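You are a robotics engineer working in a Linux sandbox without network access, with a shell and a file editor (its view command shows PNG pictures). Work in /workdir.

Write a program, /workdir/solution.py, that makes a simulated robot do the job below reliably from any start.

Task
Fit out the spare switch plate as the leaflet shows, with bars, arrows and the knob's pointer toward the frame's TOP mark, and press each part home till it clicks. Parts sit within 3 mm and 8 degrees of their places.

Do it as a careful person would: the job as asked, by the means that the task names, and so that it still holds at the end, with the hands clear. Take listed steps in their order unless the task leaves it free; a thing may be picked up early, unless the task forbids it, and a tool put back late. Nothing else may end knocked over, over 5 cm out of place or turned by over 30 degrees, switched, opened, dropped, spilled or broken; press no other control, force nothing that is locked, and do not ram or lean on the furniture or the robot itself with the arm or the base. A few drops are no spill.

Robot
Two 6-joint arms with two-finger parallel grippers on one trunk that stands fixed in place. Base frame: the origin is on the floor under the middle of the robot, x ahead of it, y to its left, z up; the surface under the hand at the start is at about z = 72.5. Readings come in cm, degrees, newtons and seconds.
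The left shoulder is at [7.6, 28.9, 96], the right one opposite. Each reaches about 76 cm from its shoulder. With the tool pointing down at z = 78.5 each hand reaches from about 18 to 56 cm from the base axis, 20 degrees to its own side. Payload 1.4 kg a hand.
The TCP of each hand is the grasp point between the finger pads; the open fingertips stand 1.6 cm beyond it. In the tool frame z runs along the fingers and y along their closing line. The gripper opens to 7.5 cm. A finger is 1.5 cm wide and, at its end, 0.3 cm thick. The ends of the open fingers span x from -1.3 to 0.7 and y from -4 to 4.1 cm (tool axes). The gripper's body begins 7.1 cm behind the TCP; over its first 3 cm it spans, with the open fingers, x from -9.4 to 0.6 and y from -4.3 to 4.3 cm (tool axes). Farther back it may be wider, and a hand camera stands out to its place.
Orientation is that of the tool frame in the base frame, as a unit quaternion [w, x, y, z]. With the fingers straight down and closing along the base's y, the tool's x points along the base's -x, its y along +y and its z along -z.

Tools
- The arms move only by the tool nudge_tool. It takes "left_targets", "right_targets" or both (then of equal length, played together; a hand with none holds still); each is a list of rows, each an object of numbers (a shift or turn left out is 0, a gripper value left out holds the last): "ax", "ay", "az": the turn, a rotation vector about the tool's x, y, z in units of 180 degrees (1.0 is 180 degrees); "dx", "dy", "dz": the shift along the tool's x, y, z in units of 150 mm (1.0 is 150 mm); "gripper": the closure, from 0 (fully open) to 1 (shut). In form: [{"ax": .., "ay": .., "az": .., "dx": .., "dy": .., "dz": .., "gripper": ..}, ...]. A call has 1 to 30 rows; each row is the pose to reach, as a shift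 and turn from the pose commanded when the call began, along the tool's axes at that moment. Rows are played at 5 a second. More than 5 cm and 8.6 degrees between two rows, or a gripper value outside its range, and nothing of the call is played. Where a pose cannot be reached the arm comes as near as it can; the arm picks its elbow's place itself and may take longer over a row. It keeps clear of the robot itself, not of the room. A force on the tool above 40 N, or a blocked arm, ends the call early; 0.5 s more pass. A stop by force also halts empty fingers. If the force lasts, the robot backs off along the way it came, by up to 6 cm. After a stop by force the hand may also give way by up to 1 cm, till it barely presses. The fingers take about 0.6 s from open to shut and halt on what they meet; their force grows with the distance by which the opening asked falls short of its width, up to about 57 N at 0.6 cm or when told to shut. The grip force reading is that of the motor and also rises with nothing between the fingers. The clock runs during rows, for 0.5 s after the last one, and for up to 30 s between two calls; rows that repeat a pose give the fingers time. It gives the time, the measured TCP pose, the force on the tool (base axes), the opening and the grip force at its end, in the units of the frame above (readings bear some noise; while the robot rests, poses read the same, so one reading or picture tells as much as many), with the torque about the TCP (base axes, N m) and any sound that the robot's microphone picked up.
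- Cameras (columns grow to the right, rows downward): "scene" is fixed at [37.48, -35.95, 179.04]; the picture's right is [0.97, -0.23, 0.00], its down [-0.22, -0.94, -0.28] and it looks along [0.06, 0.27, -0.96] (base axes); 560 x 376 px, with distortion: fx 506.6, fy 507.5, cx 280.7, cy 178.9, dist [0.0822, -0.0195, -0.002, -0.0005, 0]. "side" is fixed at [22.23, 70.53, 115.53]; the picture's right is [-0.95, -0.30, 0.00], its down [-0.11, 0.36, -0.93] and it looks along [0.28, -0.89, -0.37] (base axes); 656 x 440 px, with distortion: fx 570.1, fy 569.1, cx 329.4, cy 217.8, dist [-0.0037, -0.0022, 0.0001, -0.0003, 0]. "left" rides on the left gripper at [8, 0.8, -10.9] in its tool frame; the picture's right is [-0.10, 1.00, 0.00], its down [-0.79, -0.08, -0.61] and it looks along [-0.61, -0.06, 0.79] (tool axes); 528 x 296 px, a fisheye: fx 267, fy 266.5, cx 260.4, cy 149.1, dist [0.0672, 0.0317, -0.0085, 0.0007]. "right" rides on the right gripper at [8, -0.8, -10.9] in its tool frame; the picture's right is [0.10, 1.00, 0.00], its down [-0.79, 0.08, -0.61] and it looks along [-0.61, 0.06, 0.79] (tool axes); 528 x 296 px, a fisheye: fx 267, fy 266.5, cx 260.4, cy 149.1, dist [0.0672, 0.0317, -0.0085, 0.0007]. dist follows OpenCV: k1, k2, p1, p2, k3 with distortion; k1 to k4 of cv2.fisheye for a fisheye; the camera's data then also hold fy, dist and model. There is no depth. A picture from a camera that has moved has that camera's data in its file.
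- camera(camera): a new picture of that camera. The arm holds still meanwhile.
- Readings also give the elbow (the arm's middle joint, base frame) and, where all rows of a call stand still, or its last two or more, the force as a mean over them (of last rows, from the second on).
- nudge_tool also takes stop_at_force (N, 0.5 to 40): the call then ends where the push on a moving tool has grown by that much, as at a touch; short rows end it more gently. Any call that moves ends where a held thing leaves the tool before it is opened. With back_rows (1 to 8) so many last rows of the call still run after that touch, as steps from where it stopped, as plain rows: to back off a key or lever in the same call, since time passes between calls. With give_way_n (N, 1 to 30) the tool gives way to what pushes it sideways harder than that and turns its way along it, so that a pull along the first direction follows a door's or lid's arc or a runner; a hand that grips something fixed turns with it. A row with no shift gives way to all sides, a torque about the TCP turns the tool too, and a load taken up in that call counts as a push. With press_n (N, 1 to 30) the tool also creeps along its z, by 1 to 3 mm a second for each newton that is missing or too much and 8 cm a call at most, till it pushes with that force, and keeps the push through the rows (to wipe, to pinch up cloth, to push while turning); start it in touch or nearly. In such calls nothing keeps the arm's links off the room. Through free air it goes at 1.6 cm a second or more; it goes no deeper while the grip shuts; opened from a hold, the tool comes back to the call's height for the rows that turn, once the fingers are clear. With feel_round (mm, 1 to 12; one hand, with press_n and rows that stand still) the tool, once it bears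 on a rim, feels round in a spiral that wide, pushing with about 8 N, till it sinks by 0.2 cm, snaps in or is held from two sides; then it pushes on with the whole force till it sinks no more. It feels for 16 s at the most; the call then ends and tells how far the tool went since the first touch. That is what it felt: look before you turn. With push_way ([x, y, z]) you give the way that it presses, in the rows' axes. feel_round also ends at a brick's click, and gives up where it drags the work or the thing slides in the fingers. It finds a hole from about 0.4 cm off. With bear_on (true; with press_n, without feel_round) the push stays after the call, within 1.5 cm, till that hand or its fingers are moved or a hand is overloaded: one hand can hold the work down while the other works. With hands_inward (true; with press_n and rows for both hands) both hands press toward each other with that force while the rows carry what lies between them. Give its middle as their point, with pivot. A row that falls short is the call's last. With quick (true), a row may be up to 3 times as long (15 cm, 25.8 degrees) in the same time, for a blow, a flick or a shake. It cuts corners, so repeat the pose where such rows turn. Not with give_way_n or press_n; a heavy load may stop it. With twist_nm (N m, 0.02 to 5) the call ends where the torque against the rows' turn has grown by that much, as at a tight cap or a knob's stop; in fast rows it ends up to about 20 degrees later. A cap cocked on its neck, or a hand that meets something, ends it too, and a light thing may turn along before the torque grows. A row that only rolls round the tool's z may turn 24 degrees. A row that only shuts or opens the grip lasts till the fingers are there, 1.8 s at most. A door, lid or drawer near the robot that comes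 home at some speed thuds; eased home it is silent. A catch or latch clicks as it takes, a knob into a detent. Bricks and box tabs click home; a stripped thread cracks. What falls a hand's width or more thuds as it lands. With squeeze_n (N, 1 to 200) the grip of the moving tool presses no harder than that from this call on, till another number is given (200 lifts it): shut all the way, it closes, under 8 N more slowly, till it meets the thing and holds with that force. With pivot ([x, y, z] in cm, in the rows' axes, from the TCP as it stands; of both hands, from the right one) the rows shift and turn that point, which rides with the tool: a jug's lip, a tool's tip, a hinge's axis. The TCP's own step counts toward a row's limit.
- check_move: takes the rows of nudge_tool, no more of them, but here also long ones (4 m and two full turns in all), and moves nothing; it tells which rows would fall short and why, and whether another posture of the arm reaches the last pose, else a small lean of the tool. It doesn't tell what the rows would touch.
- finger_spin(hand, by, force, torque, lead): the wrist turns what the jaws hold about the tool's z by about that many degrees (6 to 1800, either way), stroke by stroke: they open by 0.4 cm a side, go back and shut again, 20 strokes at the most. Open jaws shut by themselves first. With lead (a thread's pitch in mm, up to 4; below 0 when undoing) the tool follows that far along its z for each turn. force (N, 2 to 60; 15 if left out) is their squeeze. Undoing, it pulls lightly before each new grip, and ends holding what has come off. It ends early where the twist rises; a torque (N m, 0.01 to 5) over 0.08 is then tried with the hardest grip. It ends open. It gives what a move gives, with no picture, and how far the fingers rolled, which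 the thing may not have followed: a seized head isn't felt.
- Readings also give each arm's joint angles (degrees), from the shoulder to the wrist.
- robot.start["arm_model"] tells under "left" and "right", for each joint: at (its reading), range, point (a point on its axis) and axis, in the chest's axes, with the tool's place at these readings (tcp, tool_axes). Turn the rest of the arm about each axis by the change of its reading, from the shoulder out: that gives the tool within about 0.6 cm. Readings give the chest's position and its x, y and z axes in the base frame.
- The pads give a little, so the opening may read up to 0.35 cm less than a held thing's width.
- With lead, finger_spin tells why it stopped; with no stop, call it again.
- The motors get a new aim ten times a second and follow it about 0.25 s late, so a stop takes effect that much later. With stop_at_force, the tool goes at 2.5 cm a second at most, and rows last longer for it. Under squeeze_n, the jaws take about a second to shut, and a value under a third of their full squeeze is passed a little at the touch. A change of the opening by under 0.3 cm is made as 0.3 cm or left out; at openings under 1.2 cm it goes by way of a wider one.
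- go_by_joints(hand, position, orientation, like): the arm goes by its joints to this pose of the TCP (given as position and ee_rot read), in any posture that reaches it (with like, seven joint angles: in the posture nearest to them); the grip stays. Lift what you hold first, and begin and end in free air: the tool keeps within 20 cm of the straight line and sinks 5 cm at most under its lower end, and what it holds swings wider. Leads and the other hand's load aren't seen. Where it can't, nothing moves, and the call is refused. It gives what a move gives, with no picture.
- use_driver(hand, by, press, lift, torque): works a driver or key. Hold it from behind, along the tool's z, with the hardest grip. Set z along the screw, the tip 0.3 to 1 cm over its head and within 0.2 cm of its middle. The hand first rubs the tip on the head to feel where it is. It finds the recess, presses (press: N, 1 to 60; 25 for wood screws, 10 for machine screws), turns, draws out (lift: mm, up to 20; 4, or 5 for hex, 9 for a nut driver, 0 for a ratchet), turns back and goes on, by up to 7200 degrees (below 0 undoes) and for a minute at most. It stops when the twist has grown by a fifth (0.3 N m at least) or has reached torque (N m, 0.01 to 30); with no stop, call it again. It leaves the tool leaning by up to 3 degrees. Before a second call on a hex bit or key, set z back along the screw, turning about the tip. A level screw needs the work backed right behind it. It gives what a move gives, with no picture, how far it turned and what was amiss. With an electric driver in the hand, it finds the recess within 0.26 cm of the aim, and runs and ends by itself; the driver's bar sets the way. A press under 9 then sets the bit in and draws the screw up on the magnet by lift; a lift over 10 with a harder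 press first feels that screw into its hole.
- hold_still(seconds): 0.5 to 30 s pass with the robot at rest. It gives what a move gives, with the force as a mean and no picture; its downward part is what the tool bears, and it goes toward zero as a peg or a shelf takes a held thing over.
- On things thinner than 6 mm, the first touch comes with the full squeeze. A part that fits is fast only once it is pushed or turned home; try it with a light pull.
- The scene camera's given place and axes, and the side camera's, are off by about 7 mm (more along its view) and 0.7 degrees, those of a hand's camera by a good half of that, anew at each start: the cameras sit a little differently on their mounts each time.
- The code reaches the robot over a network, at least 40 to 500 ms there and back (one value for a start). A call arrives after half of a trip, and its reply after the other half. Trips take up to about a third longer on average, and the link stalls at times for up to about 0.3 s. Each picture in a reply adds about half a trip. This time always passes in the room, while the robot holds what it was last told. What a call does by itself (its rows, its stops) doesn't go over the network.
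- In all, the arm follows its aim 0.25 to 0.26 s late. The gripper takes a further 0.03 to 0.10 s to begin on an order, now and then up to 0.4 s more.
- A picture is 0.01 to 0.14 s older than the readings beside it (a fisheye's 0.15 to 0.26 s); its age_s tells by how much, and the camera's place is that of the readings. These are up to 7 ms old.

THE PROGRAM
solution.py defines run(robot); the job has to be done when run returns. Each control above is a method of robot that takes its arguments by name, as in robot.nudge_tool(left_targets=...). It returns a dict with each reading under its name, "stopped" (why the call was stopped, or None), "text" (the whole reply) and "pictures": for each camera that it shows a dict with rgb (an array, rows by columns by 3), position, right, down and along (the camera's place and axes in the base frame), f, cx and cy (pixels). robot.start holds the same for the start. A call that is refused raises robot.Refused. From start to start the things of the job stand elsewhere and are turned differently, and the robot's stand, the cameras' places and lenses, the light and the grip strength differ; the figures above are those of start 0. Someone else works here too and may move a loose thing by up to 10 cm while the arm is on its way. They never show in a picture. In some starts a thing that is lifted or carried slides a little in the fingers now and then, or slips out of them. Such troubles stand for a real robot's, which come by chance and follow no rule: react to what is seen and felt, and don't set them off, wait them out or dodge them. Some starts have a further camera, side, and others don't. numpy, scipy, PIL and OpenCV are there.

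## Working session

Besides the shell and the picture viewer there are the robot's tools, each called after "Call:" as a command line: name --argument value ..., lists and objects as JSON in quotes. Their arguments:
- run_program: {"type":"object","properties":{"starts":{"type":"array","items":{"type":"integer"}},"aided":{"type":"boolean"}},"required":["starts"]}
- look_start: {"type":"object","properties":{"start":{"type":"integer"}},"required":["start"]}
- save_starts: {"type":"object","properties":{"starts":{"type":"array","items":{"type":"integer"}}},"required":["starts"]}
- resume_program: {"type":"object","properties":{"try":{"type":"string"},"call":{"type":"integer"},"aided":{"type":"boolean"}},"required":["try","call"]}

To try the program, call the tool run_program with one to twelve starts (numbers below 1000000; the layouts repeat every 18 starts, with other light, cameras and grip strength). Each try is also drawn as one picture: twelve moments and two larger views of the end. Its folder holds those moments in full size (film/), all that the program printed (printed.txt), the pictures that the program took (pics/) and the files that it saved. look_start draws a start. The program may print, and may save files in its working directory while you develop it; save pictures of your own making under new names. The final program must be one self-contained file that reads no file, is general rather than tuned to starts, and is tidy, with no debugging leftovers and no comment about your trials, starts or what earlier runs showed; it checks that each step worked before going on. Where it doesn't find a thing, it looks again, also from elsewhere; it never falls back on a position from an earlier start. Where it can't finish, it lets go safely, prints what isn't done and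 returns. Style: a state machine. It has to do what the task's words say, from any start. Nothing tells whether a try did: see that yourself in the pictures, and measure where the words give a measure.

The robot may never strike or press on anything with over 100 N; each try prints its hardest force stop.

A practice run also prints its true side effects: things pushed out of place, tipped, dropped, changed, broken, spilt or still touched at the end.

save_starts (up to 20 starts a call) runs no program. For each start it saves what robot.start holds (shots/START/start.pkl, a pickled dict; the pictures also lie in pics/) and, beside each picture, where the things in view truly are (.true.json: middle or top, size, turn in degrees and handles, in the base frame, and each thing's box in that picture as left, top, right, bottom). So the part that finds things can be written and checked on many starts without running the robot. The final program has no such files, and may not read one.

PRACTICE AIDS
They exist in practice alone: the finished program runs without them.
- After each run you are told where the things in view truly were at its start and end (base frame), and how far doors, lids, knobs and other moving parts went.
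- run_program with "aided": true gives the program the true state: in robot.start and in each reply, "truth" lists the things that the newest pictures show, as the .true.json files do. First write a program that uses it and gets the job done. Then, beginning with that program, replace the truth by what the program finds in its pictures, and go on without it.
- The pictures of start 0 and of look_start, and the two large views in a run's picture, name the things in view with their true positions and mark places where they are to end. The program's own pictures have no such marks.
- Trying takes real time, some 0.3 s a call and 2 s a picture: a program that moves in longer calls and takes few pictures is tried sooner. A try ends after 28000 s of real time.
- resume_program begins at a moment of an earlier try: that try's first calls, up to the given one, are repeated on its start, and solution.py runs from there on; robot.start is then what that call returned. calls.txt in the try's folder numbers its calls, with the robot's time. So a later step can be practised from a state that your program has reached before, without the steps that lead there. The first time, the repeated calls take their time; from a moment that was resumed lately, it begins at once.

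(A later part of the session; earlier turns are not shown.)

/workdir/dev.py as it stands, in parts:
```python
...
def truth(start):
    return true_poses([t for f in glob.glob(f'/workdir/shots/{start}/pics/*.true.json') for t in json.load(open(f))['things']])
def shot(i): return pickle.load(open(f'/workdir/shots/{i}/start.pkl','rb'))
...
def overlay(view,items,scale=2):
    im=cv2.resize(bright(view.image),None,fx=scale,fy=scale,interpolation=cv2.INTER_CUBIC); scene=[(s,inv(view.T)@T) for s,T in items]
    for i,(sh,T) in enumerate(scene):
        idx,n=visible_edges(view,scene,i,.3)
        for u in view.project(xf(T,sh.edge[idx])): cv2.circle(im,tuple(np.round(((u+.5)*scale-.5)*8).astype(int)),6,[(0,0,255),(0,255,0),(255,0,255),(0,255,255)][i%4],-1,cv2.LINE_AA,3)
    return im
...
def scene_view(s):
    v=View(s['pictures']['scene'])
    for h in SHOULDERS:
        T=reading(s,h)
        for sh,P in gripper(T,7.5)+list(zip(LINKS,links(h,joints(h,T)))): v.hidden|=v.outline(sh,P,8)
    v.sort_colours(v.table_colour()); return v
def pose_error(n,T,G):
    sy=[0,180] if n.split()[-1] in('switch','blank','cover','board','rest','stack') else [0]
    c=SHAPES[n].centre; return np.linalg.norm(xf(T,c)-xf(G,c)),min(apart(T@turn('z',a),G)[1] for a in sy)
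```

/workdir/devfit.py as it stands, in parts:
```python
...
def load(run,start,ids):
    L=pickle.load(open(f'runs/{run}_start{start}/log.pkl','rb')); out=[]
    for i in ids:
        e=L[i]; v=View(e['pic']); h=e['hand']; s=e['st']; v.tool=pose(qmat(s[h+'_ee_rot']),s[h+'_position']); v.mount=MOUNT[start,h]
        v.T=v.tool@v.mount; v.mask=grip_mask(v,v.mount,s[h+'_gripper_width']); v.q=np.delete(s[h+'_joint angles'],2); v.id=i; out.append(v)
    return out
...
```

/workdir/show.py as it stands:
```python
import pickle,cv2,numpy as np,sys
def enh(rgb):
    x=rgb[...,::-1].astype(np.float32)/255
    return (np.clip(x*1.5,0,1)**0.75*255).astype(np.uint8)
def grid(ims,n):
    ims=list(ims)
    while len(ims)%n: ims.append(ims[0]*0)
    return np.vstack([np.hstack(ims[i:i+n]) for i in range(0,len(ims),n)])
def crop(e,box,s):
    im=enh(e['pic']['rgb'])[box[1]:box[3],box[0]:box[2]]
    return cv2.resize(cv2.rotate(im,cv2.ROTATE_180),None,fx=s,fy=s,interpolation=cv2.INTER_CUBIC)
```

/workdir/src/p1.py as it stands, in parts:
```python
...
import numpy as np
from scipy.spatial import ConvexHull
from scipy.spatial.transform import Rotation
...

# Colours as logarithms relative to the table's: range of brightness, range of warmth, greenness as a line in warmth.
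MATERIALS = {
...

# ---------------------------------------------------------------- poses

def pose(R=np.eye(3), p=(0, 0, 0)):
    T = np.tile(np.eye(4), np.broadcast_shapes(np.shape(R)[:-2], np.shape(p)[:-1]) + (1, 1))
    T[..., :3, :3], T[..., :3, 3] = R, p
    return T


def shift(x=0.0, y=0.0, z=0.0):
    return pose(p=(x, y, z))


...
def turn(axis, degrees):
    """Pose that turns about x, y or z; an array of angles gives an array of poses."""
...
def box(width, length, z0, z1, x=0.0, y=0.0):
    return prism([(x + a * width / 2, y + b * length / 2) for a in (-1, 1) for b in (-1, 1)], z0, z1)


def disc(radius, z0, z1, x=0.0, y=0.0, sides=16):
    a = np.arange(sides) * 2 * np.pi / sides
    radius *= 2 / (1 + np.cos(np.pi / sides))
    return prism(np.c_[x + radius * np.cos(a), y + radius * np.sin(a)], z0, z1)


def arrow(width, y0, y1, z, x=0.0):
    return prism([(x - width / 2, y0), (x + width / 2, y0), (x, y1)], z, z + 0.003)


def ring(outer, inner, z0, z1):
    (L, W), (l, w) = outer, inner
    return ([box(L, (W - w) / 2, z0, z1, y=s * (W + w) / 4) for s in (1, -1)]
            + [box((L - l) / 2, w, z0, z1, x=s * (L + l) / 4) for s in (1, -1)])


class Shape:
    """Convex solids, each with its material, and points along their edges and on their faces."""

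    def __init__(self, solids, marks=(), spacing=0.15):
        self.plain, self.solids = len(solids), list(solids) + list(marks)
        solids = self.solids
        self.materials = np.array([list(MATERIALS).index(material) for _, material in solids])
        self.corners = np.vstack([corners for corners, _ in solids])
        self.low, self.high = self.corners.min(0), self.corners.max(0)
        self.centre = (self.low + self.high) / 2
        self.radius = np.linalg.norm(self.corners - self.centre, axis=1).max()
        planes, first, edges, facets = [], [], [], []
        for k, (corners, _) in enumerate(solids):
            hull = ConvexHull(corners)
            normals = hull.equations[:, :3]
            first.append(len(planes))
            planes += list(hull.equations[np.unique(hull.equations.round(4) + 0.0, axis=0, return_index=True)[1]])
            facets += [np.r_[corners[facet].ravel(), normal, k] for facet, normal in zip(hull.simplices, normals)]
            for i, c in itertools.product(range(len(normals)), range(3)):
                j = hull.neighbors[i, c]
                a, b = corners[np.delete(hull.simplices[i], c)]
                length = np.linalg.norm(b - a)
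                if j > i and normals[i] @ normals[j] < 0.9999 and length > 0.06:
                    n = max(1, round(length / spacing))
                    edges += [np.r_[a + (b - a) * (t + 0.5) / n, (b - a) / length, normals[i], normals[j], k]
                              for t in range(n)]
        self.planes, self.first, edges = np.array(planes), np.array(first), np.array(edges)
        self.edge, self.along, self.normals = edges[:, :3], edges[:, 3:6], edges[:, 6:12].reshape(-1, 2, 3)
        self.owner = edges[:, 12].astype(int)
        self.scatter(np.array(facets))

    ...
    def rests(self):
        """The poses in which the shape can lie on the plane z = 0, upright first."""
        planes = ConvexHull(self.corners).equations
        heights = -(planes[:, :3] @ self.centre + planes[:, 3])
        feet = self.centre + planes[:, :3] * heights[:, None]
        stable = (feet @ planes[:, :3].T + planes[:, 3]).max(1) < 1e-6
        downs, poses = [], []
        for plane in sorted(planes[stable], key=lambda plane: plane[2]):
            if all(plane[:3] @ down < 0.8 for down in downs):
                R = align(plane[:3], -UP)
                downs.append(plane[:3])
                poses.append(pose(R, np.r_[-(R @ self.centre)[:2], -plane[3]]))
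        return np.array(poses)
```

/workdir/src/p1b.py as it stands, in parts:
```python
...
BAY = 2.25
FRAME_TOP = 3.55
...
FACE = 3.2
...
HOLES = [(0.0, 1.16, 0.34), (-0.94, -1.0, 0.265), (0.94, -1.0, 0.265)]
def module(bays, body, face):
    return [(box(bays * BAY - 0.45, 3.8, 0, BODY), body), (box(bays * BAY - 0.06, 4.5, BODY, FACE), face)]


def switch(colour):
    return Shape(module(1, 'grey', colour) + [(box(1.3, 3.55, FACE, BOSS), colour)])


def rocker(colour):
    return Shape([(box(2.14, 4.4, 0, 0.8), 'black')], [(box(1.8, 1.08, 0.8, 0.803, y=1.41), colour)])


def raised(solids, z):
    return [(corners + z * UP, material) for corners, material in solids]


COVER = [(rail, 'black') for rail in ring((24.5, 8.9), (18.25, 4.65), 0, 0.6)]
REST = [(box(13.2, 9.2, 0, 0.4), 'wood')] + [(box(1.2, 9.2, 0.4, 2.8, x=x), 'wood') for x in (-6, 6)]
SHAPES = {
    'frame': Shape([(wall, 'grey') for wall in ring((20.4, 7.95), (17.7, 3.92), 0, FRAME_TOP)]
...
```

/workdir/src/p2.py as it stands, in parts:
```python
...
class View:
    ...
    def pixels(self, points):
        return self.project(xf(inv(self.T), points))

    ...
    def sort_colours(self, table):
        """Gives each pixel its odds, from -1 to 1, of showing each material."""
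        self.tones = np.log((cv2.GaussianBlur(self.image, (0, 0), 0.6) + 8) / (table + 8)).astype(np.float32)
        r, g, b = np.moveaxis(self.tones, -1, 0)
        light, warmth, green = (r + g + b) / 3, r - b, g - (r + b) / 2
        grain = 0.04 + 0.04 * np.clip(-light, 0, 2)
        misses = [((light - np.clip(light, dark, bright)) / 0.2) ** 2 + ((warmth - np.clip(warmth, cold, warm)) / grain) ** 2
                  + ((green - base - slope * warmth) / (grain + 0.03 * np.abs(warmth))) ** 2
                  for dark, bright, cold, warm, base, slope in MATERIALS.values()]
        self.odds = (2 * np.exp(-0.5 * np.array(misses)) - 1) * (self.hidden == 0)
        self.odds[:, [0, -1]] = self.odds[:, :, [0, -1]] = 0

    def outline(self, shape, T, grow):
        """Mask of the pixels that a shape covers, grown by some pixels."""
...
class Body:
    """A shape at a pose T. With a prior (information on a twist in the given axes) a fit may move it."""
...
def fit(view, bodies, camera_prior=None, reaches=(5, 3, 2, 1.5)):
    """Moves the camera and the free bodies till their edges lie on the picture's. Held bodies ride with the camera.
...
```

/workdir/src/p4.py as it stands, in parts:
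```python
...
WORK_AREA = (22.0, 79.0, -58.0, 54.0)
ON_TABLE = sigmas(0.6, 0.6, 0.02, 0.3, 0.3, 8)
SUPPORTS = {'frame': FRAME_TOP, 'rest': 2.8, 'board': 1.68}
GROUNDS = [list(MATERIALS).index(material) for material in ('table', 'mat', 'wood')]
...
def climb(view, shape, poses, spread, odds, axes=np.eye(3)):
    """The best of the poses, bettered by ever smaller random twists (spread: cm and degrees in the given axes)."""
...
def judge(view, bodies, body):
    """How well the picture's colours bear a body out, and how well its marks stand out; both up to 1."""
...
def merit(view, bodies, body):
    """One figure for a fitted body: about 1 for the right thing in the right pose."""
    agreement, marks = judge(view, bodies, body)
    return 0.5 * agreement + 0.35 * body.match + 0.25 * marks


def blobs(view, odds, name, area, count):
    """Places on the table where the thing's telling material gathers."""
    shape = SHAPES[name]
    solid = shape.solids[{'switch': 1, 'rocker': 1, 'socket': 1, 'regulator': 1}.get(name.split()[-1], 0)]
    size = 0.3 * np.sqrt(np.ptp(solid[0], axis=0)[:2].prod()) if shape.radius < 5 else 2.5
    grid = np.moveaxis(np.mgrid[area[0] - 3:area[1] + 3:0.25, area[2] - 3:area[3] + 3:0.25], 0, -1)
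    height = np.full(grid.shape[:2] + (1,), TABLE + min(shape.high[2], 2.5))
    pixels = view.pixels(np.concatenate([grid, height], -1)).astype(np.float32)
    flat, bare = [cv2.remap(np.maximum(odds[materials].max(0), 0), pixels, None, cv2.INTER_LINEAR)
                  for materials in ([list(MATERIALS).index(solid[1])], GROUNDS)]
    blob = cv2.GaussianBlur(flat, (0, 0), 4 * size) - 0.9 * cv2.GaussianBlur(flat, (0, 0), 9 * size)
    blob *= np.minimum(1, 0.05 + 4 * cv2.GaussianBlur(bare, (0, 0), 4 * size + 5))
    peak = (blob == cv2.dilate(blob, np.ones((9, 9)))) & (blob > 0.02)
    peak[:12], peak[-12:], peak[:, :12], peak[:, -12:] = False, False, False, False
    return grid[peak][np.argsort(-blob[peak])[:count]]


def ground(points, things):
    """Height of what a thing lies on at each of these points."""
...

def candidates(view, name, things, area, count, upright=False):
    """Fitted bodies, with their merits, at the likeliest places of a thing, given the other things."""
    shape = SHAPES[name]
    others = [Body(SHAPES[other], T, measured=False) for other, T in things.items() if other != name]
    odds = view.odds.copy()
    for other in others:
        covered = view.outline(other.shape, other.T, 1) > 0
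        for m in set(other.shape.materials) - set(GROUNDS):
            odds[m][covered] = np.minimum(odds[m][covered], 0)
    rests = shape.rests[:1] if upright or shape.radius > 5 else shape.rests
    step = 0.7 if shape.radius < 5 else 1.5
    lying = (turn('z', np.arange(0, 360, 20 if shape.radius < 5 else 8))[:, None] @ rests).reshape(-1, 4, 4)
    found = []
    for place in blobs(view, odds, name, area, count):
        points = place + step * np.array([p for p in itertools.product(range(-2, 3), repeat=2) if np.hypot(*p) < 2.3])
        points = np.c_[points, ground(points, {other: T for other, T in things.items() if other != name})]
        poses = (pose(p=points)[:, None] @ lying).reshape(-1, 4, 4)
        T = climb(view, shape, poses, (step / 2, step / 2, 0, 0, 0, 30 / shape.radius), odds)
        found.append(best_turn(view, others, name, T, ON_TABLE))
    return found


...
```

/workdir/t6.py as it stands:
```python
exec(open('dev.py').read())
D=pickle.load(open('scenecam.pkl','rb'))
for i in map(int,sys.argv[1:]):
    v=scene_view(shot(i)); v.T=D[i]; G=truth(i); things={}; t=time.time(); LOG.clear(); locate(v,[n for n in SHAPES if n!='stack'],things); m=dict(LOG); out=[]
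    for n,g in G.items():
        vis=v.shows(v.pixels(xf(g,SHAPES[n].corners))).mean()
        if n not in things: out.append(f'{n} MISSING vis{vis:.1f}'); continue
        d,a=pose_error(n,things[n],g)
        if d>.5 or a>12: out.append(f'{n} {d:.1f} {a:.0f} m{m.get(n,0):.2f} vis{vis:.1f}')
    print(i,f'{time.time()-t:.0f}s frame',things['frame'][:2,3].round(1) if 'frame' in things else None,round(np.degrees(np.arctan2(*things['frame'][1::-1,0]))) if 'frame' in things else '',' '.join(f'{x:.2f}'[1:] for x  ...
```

View /workdir/v/a.png

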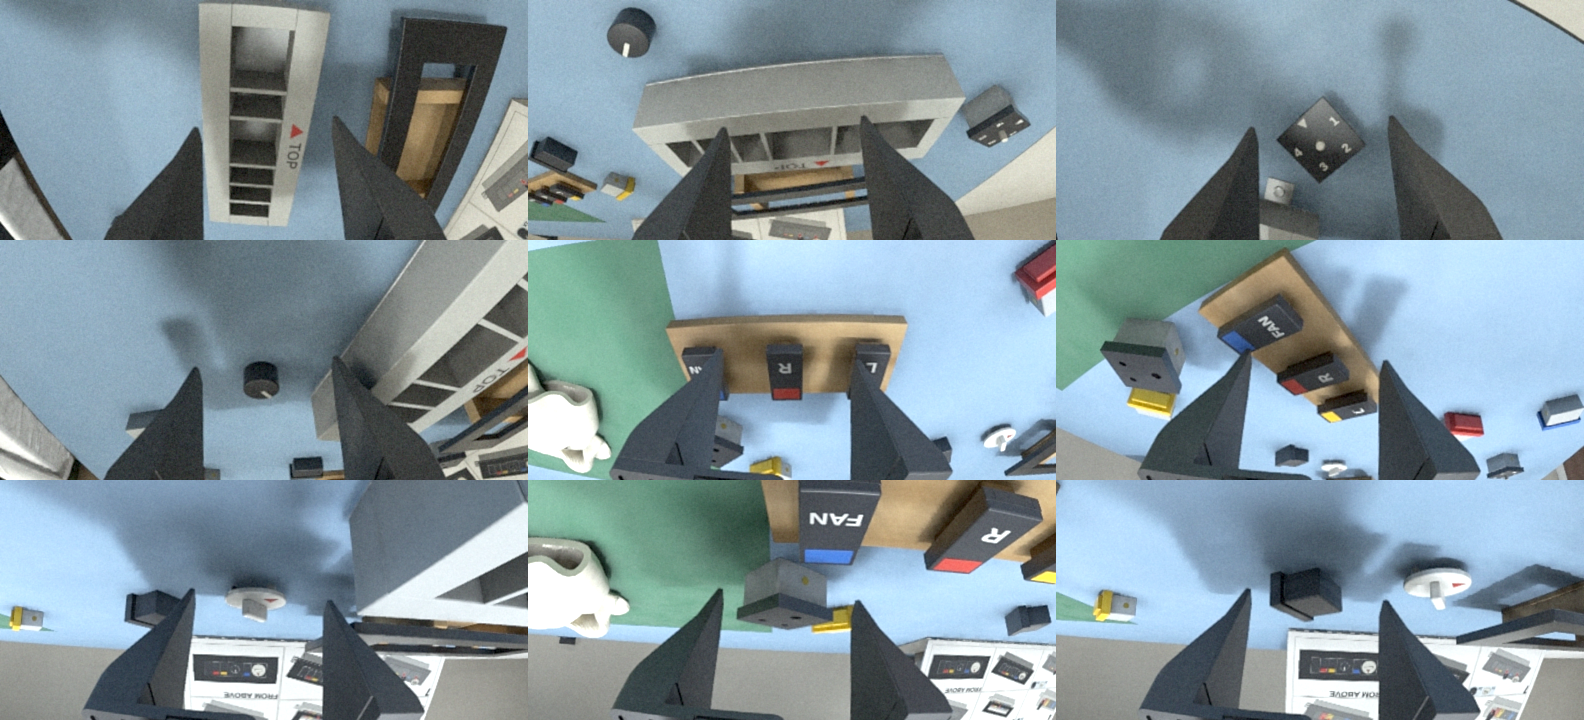

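```bash
cd /workdir; python3 - <<'EOF'
s=open('src/p1.py').read()
a=s.index('# Colours as'); b=s.index('# ---------------------------------------------------------------- poses')
s=s[:a]+'''# Colours as logarithms, relative to the table's: the range of brightness and how softly it ends,
# the range of warmth, and greenness as a line in warmth.
MATERIALS = {
    'table': (-1.0, 0.3, 0.3, -0.04, 0.04, 0.0, 0.0),
    'mat': (-1.2, 0.0, 0.3, 0.1, 0.4, 0.27, 0.0),
    'wood': (-1.4, 0.2, 0.3, 0.58, 1.05, 0.0, 0.05),
    'black': (-3.0, -0.35, 0.4, 0.17, 0.4, -0.02, 0.0),
    'hole': (-3.0, -0.8, 0.3, 0.2, 0.7, 0.08, -0.35),
    'grey': (-0.3, 0.8, 0.9, 0.17, 0.4, 0.0, 0.0),
    'white': (0.0, 0.8, 0.45, 0.22, 0.43, 0.0, 0.0),
    'blue': (-1.6, 0.0, 0.3, -1.2, -0.25, -0.08, 0.0),
    'red': (-1.6, 0.2, 0.3, 0.65, 1.9, 0.03, -0.38),
    'yellow': (-1.2, 0.3, 0.3, 0.95, 2.5, -0.1, 0.3),
}


'''+s[b:]
s=s.replace('''    def __init__(self, solids, marks=(), spacing=0.15):
        self.plain, self.solids = len(solids), list(solids) + list(marks)
        solids = self.solids
''','''    def __init__(self, solids, marks=(), spacing=0.15, turns=(0,), usual=(0, 0, -1)):
        """turns: angles about z after which the outline is the same. usual: the side on which it mostly lies."""
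        self.plain, self.turns, self.usual = len(solids), turns, usual
        self.solids = solids = list(solids) + list(marks)
        self.twins = turn('z', (0,) if marks else turns)
''')
s=s.replace('upright first."""','the usual one first."""').replace("key=lambda plane: plane[2]):","key=lambda plane: -plane[:3] @ self.usual):")
s=s.replace("downs.append(plane[:3])","downs += list(self.twins[:, :3, :3] @ plane[:3])")
open('src/p1.py','w').write(s)
s=open('src/p1b.py').read()
s=s.replace("BOSS), colour)])","BOSS), colour)], turns=HALVES, usual=(1, 0, 0))").replace("y=1.41), colour)])","y=1.41), colour)], turns=HALVES)")
s=s.replace("HOLES =","HALVES, QUARTERS = (0, 180), (0, 90, 180, 270)\nHOLES =")
a=s.index("SHAPES = {"); b=s.index("    'knob':")
s=s[:a]+'''BOARD = [(box(15, 6.4, 0, 0.9), 'wood')] + [(box(1.05, 3.3, 0.9, 2.1, x=x), 'wood') for x in (-5.2, 0, 5.2)]
SHAPES = {
    'frame': Shape([(wall, 'grey') for wall in ring((20.4, 7.95), (17.7, 3.92), 0, FRAME_TOP)]
                   + [(box(0.3, 3.92, 0, FRAME_TOP, x=k * BAY), 'grey') for k in (-2, -1, 1, 2, 3)]
                   + [(box(17.7, 3.92, 0, 0.1), 'grey')], [(arrow(1.37, 2.7, 3.66, FRAME_TOP, x=-1.49), 'red')], 0.25, HALVES),
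    'rest': Shape(REST, [], 0.3, HALVES),
    'full rest': Shape(REST + raised(COVER, 2.8), [], 0.3, HALVES),
    'board': Shape(BOARD, [], 0.3, HALVES),
    'full board': Shape(BOARD + [(box(2.14, 4.4, 1.68, 2.48, x=x), 'black') for x in (-5.2, 0, 5.2)], [], 0.3, HALVES),
    'cover': Shape(COVER, [], 0.25, HALVES),
    'socket': Shape(module(2, 'grey', 'black'), [(disc(r, FACE, FACE + 0.003, x, y, 12), 'hole') for x, y, r in HOLES],
                    turns=QUARTERS),
    'regulator': Shape(module(2, 'grey', 'black'), [(disc(0.3, FACE, 4.05, sides=12), 'grey'),
                                                    (arrow(0.68, 2.08, 1.42, FACE), 'white')], turns=QUARTERS),
    'blank': Shape(module(1, 'black', 'black'), turns=HALVES, usual=(1, 0, 0)),
'''+s[b:]
open('src/p1b.py','w').write(s)
s=open('src/p2.py').read()
s=s.replace("dark, bright)) / 0.2)","dark, bright)) / soft)").replace("for dark, bright, cold,","for dark, bright, soft, cold,")
open('src/p2.py','w').write(s)
s=open('src/p4.py').read()
s=s[:s.index('def candidates(')]+'''def backdrop(view, things, name):
    """The other things as bodies, and the colour odds without what these account for."""
    others = [Body(SHAPES[other], T, measured=False) for other, T in things.items() if other != name]
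    odds = view.odds.copy()
    for other in others:
        covered = view.outline(other.shape, other.T, 1) > 0
        for m in set(other.shape.materials) - set(GROUNDS):
            odds[m][covered] = np.minimum(odds[m][covered], 0)
    return others, odds


def best_turn(view, others, shape, T, prior, **options):
    """Fits a shape, and tries the turns that leave its outline alike. Gives the best merit and pose."""
    body = Body(shape, T, prior, **options)
    fit(view, others + [body], reaches=(4, 2.5, 1.5))
    if len(shape.turns) > len(shape.twins):
        turned = [Body(shape, body.T @ turn('z', angle), prior, **options) for angle in shape.turns]
        body = max(turned, key=lambda option: sum(judge(view, others + [option], option)))
        fit(view, others + [body], reaches=(2, 1.5))
    return merit(view, others + [body], body), body.T


def identify(view, name, place, things, others, odds, any_side):
    """Merit and pose of a thing, if it were what lies at this place."""
    shape, found = SHAPES[name], []
    step = 0.7 if shape.radius < 5 else 1.5
    points = place + step * np.array([p for p in itertools.product(range(-2, 3), repeat=2) if np.hypot(*p) < 2.3])
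    points = np.c_[points, ground(points, things)]
    for k, rest in enumerate(shape.rests if any_side and shape.radius < 5 else shape.rests[:1]):
        poses = pose(p=points)[:, None] @ turn('z', np.arange(0, 360, 20 if shape.radius < 5 else 8)) @ rest
        T = climb(view, shape, poses.reshape(-1, 4, 4), (step / 2, step / 2, 0, 0, 0, 30 / shape.radius), odds)
        value, T = best_turn(view, others, shape, T, ON_TABLE)
        found.append((value - 0.03 * (k > 0), T))
    return max(found, key=lambda option: option[0])


def locate(view, names, things, area=WORK_AREA, any_side=False):
    """Searches a picture for those of the named things that are not known yet, the large ones first."""
    for group in SEARCH_ORDER:
        wanted = [name for name in group if name.replace('full ', '') in set(names) - set(things)]
        if not wanted:
            continue
        others, odds = backdrop(view, things, None)
        places, options = [], {}
        for name in wanted:
            for place in blobs(view, odds, name, area, len(wanted) + 2):
                near = [k for k, other in enumerate(places) if np.linalg.norm(other - place) < 2.2] + [len(places)]
                places.append(place)
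                options.setdefault((name, near[0]), identify(view, name, place, things, others, odds, any_side))
        gains = np.array([[max(options.get((name, k), (0,))[0] - FOUND, 0) for k in range(len(places))] for name in wanted])
        for i, k in zip(*linear_sum_assignment(-gains)):
            if gains[i, k] > 0:
                things[wanted[i].replace('full ', '')] = options[wanted[i], k][1]
                LOG.append((wanted[i], gains[i, k] + FOUND))
                if wanted[i] == 'full rest':
                    things['cover'] = things['rest'] @ shift(z=SUPPORTS['rest'])


SEARCH_ORDER = [('full rest',), ('frame',), ('rest',), ('cover',), ('full board',), ('board',), ('guard',),
                ('blue switch', 'blue rocker'), ('yellow switch', 'yellow rocker'), ('red switch', 'red rocker'),
                ('socket', 'regulator', 'blank', 'knob')]
FOUND = 0.5
LOG = []
'''
s=s.replace("""    solid = shape.solids[{'switch': 1, 'rocker': 1, 'socket': 1, 'regulator': 1}.get(name.split()[-1], 0)]
""","""    solid = shape.solids[1 if name.endswith(('switch', 'rocker', 'socket', 'regulator')) else 0]
""")
open('src/p4.py','w').write(s)
s=open('src/p1.py').read().replace("from scipy.spatial import","from scipy.optimize import linear_sum_assignment\nfrom scipy.spatial import"); open('src/p1.py','w').write(s)
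EOF
sed -i "s/if n!='stack'/if 'full' not in n/" t6.py
export OMP_NUM_THREADS=1 OPENBLAS_NUM_THREADS=1; python3 t6.py 0 1 2 3 4 5 6 7 8 > o1.txt 2>&1 & python3 t6.py 9 10 11 12 13 14 15 16 17 > o2.txt 2>&1; wait; cat o1.txt o2.txt
```

```text
0 4s frame [48.1  8. ] -90 .81 .84 .67 .86 .80 .67 .80 .85 .70 .62 ['regulator MISSING vis0.1', 'blank 0.1 171 m0.70 vis1.0', 'blue rocker MISSING vis1.0', 'yellow rocker MISSING vis1.0', 'red rocker MISSING vis1.0', 'knob 0.1 15 m0.62 vis1.0']
1 4s frame [52.9  2.8] -90 .80 .87 .60 .81 .65 .57 .61 .76 .68 .85 .64 .66 ['yellow rocker MISSING vis1.0', 'red rocker MISSING vis1.0']
2 4s frame [53.1 22.7] -90 .85 .90 .63 .81 .56 .73 .74 .79 .85 .74 .81 ['blue switch MISSING vis0.0', 'yellow rocker MISSING vis1.0', 'red rocker MISSING vis1.0']
3 4s frame [53.1  2.7] -90 .78 .81 .54 .79 .52 .58 .67 .86 .56 .70 .71 ['socket 18.4 44 m0.86 vis1.0', 'regulator 9.9 46 m0.56 vis0.2', 'blank 8.4 107 m0.70 vis1.0', 'blue switch MISSING vis0.0', 'yellow rocker MISSING vis1.0', 'red rocker MISSING vis1.0']
4 5s frame [48.1  3. ] -90 .78 .80 .64 .85 .78 .65 .76 .71 .81 .52 ['regulator MISSING vis0.1', 'blue rocker MISSING vis1.0', 'yellow rocker MISSING vis1.0', 'red rocker MISSING vis1.0']
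5 4s frame [47.9  7.9] -90 .71 .92 .66 .83 .83 .58 .59 .62 .78 .60 .80 .88 .79 .73 []
6 5s frame [48.2  6.6] -90 .76 .70 .58 .81 .73 .60 .66 .87 .86 .85 ['regulator 15.2 20 m0.86 vis0.0', 'blue rocker MISSING vis1.0', 'yellow rocker MISSING vis1.0', 'red rocker MISSING vis1.0', 'knob MISSING vis0.0']
7 4s frame [48.1 11.9] -90 .83 .58 .69 .85 .85 .60 .75 .82 .87 .68 .67 .72 ['blank 0.0 171 m0.67 vis1.0', 'yellow rocker MISSING vis1.0', 'red rocker MISSING vis1.0']
8 4s frame [48.1 16.5] 90 .79 .58 .67 .83 .79 .73 .78 .75 .79 .60 ['regulator MISSING vis0.0', 'blue rocker MISSING vis1.0', 'yellow rocker MISSING vis1.0', 'red rocker MISSING vis1.0']
9 4s frame [48.1  8. ] -90 .79 .83 .64 .81 .80 .52 .69 .74 .82 .60 .83 ['socket 10.0 62 m0.82 vis1.0', 'regulator 26.5 126 m0.60 vis0.3', 'yellow rocker MISSING vis1.0', 'red rocker MISSING vis1.0', 'knob MISSING vis0.0']
10 4s frame [48.1  4.1] 90 .81 .60 .57 .82 .52 .70 .67 .78 .61 .61 ['socket 30.5 139 m0.78 vis1.0', 'regulator 0.4 179 m0.61 vis1.0', 'blank 21.1 39 m0.61 vis0.0', 'blue rocker 0.6 6 m0.52 vis0.9', 'yellow rocker MISSING vis1.0', 'red rocker MISSING vis1.0', 'knob MISSING vis0.7', 'guard MISSING vis0.0']
11 4s frame [48.1  7.8] -90 .82 .89 .64 .83 .54 .71 .71 .89 .81 .57 ['blank 41.4 77 m0.57 vis0.0', 'yellow rocker MISSING vis1.0', 'red rocker MISSING vis1.0', 'knob MISSING vis0.0', 'guard MISSING vis0.4']
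12 4s frame [48.1  8. ] -90 .74 .78 .54 .72 .61 .61 .66 .72 .66 ['regulator MISSING vis0.1', 'blue rocker MISSING vis1.0', 'yellow rocker MISSING vis1.0', 'red rocker MISSING vis1.0', 'knob MISSING vis1.0', 'guard 0.1 82 m0.72 vis1.0']
13 4s frame [48.  25.7] -90 .82 .57 .67 .81 .81 .69 .80 .92 .78 .69 ['regulator MISSING vis0.0', 'blue rocker MISSING vis1.0', 'yellow rocker MISSING vis1.0', 'red rocker MISSING vis1.0']
14 4s frame [48.1  7.9] -90 .77 .79 .54 .76 .65 .61 .74 .73 ['regulator MISSING vis0.0', 'blank 0.1 171 m0.73 vis1.0', 'blue rocker MISSING vis1.0', 'yellow rocker MISSING vis1.0', 'red switch MISSING vis0.0', 'red rocker MISSING vis1.0', 'knob MISSING vis0.0', 'guard 0.1 90 m0.76 vis0.9']
15 4s frame [48.1 -2.1] -90 .78 .79 .60 .82 .78 .69 .70 .75 .61 .62 ['socket 25.8 70 m0.75 vis1.0', 'regulator 31.3 125 m0.61 vis0.0', 'blue rocker MISSING vis1.0', 'yellow rocker MISSING vis1.0', 'red rocker MISSING vis1.0', 'knob MISSING vis0.0']
16 4s frame [47.9  2.8] -90 .67 .86 .63 .80 .64 .53 .67 .76 .64 .89 .80 .62 .63 ['blank 0.1 171 m0.62 vis1.0', 'yellow rocker MISSING vis1.0', 'red rocker 13.8 91 m0.64 vis1.0', 'knob 0.1 16 m0.63 vis1.0']
17 4s frame [47.8  7.7] -90 .68 .83 .59 .78 .58 .69 .75 .88 .77 .58 ['blank 0.9 171 m0.58 vis0.5', 'yellow rocker MISSING vis1.0', 'red rocker MISSING vis1.0', 'knob MISSING vis1.0', 'guard MISSING vis0.4']
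```

```bash
cd /workdir; cat > t7.py <<'EOF'
exec(open('dev.py').read())
D=pickle.load(open('scenecam.pkl','rb')); ims=[]
for i in (0,1,4,8,12,13):
    v=scene_view(shot(i)); v.T=D[i]; G=truth(i); things={}; locate(v,['board'],things); print(i,pose_error('board',things['board'],G['board']))
    for n in('yellow rocker','red rocker','blue rocker'):
        o,odds=backdrop(v,things,None); b=Body(SHAPES[n],G[n],ON_TABLE); fit(v,o+[b],reaches=(2,1.5)); P=blobs(v,odds,n,WORK_AREA,4); m,T=identify(v,n,G[n][:2,3],things,o,odds,False)
        print('  ',n,np.round(judge(v,o+[b],b),2),round(b.match,2),np.linalg.norm(P-G[n][:2,3],axis=1).round(1),round(m,2),np.round(pose_error(n,T,G[n]),1))
    c=v.pixels(G['board'][None,:3,3])[0].astype(int); im=overlay(v,[(SHAPES[n],G[n]) for n in ('board','yellow rocker','red rocker')],5); im=cv2.copyMakeBorder(im,250,250,250,250,0); ims.append(im[c[1]*5:c[1]*5+500,c[0]*5:c[0]*5+500])
cv2.imwrite('v/a.png',grid(ims,3))
EOF
python3 t7.py
```

```text
0 (np.float64(0.06322498002545529), np.float64(0.07044358369680291))
   yellow rocker [-0.44  0.8 ] 0.98 [ 1.8  9.6  8.5 38. ] 0.33 [0.1 1. ]
   red rocker [-0.43  0.76] 1.0 [23.8  1.7 23.8 20.8] 0.33 [0.1 0.2]
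   blue rocker [-0.25  0.98] 1.0 [37.9 36.9  1.7] 0.47 [0. 0.]
1 (np.float64(0.05485788809015532), np.float64(0.3404830273555739))
   yellow rocker [-0.28  0.68] 1.0 [13.9  1.2] 0.38 [0.1 1.4]
   red rocker [-0.34  0.78] 0.98 [16.5 14.5  1.2 41. ] 0.37 [0.  0.4]
   blue rocker [0.09 0.73] 1.0 [34.5 33.1  1.3] 0.57 [0.1 1.5]
4 (np.float64(0.05534275344774063), np.float64(0.10864607091377919))
   yellow rocker [-0.45  0.89] 0.98 [ 2.2 19.3 20.7 39. ] 0.35 [0.1 0.3]
   red rocker [-0.32  0.73] 1.0 [40.9  2.  40.9 27. ] 0.37 [0.1 0.7]
   blue rocker [-0.04  0.96] 1.0 [ 2.1 23.9] 0.57 [0.  0.9]
8 (np.float64(0.05598510820646967), np.float64(0.27617021562764366))
   yellow rocker [-0.36  0.94] 0.96 [ 2.1 19.3 21.9 38.2] 0.39 [0.  0.4]
   red rocker [-0.42  0.87] 0.98 [10.9  1.7  9.2 31.8] 0.35 [0.  0.2]
   blue rocker [-0.13  0.98] 1.0 [ 2.  20.5 23.5] 0.53 [0.1 0.2]
12 (np.float64(0.08405779256341121), np.float64(0.15282303387231147))
   yellow rocker [-0.36  0.7 ] 0.93 [18.3 20.   1.8] 0.32 [0.1 1.8]
   red rocker [-0.33  0.6 ] 0.96 [16.9 18.8  1.5] 0.32 [0.1 0.4]
   blue rocker [-0.07  0.65] 0.9 [32.8  1.7] 0.46 [0.1 1.7]
13 (np.float64(0.042810358145799386), np.float64(0.13563950447570433))
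   yellow rocker [-0.35  0.97] 0.99 [ 1.9 37.4 35.5 37.9] 0.41 [0.  0.8]
   red rocker [-0.43  0.75] 1.0 [14.9  1.5 16.9 41.8] 0.32 [0. 0.]
   blue rocker [-0.16  0.88] 1.0 [ 1.7 29.3 29.9] 0.49 [0.  0.3]
```

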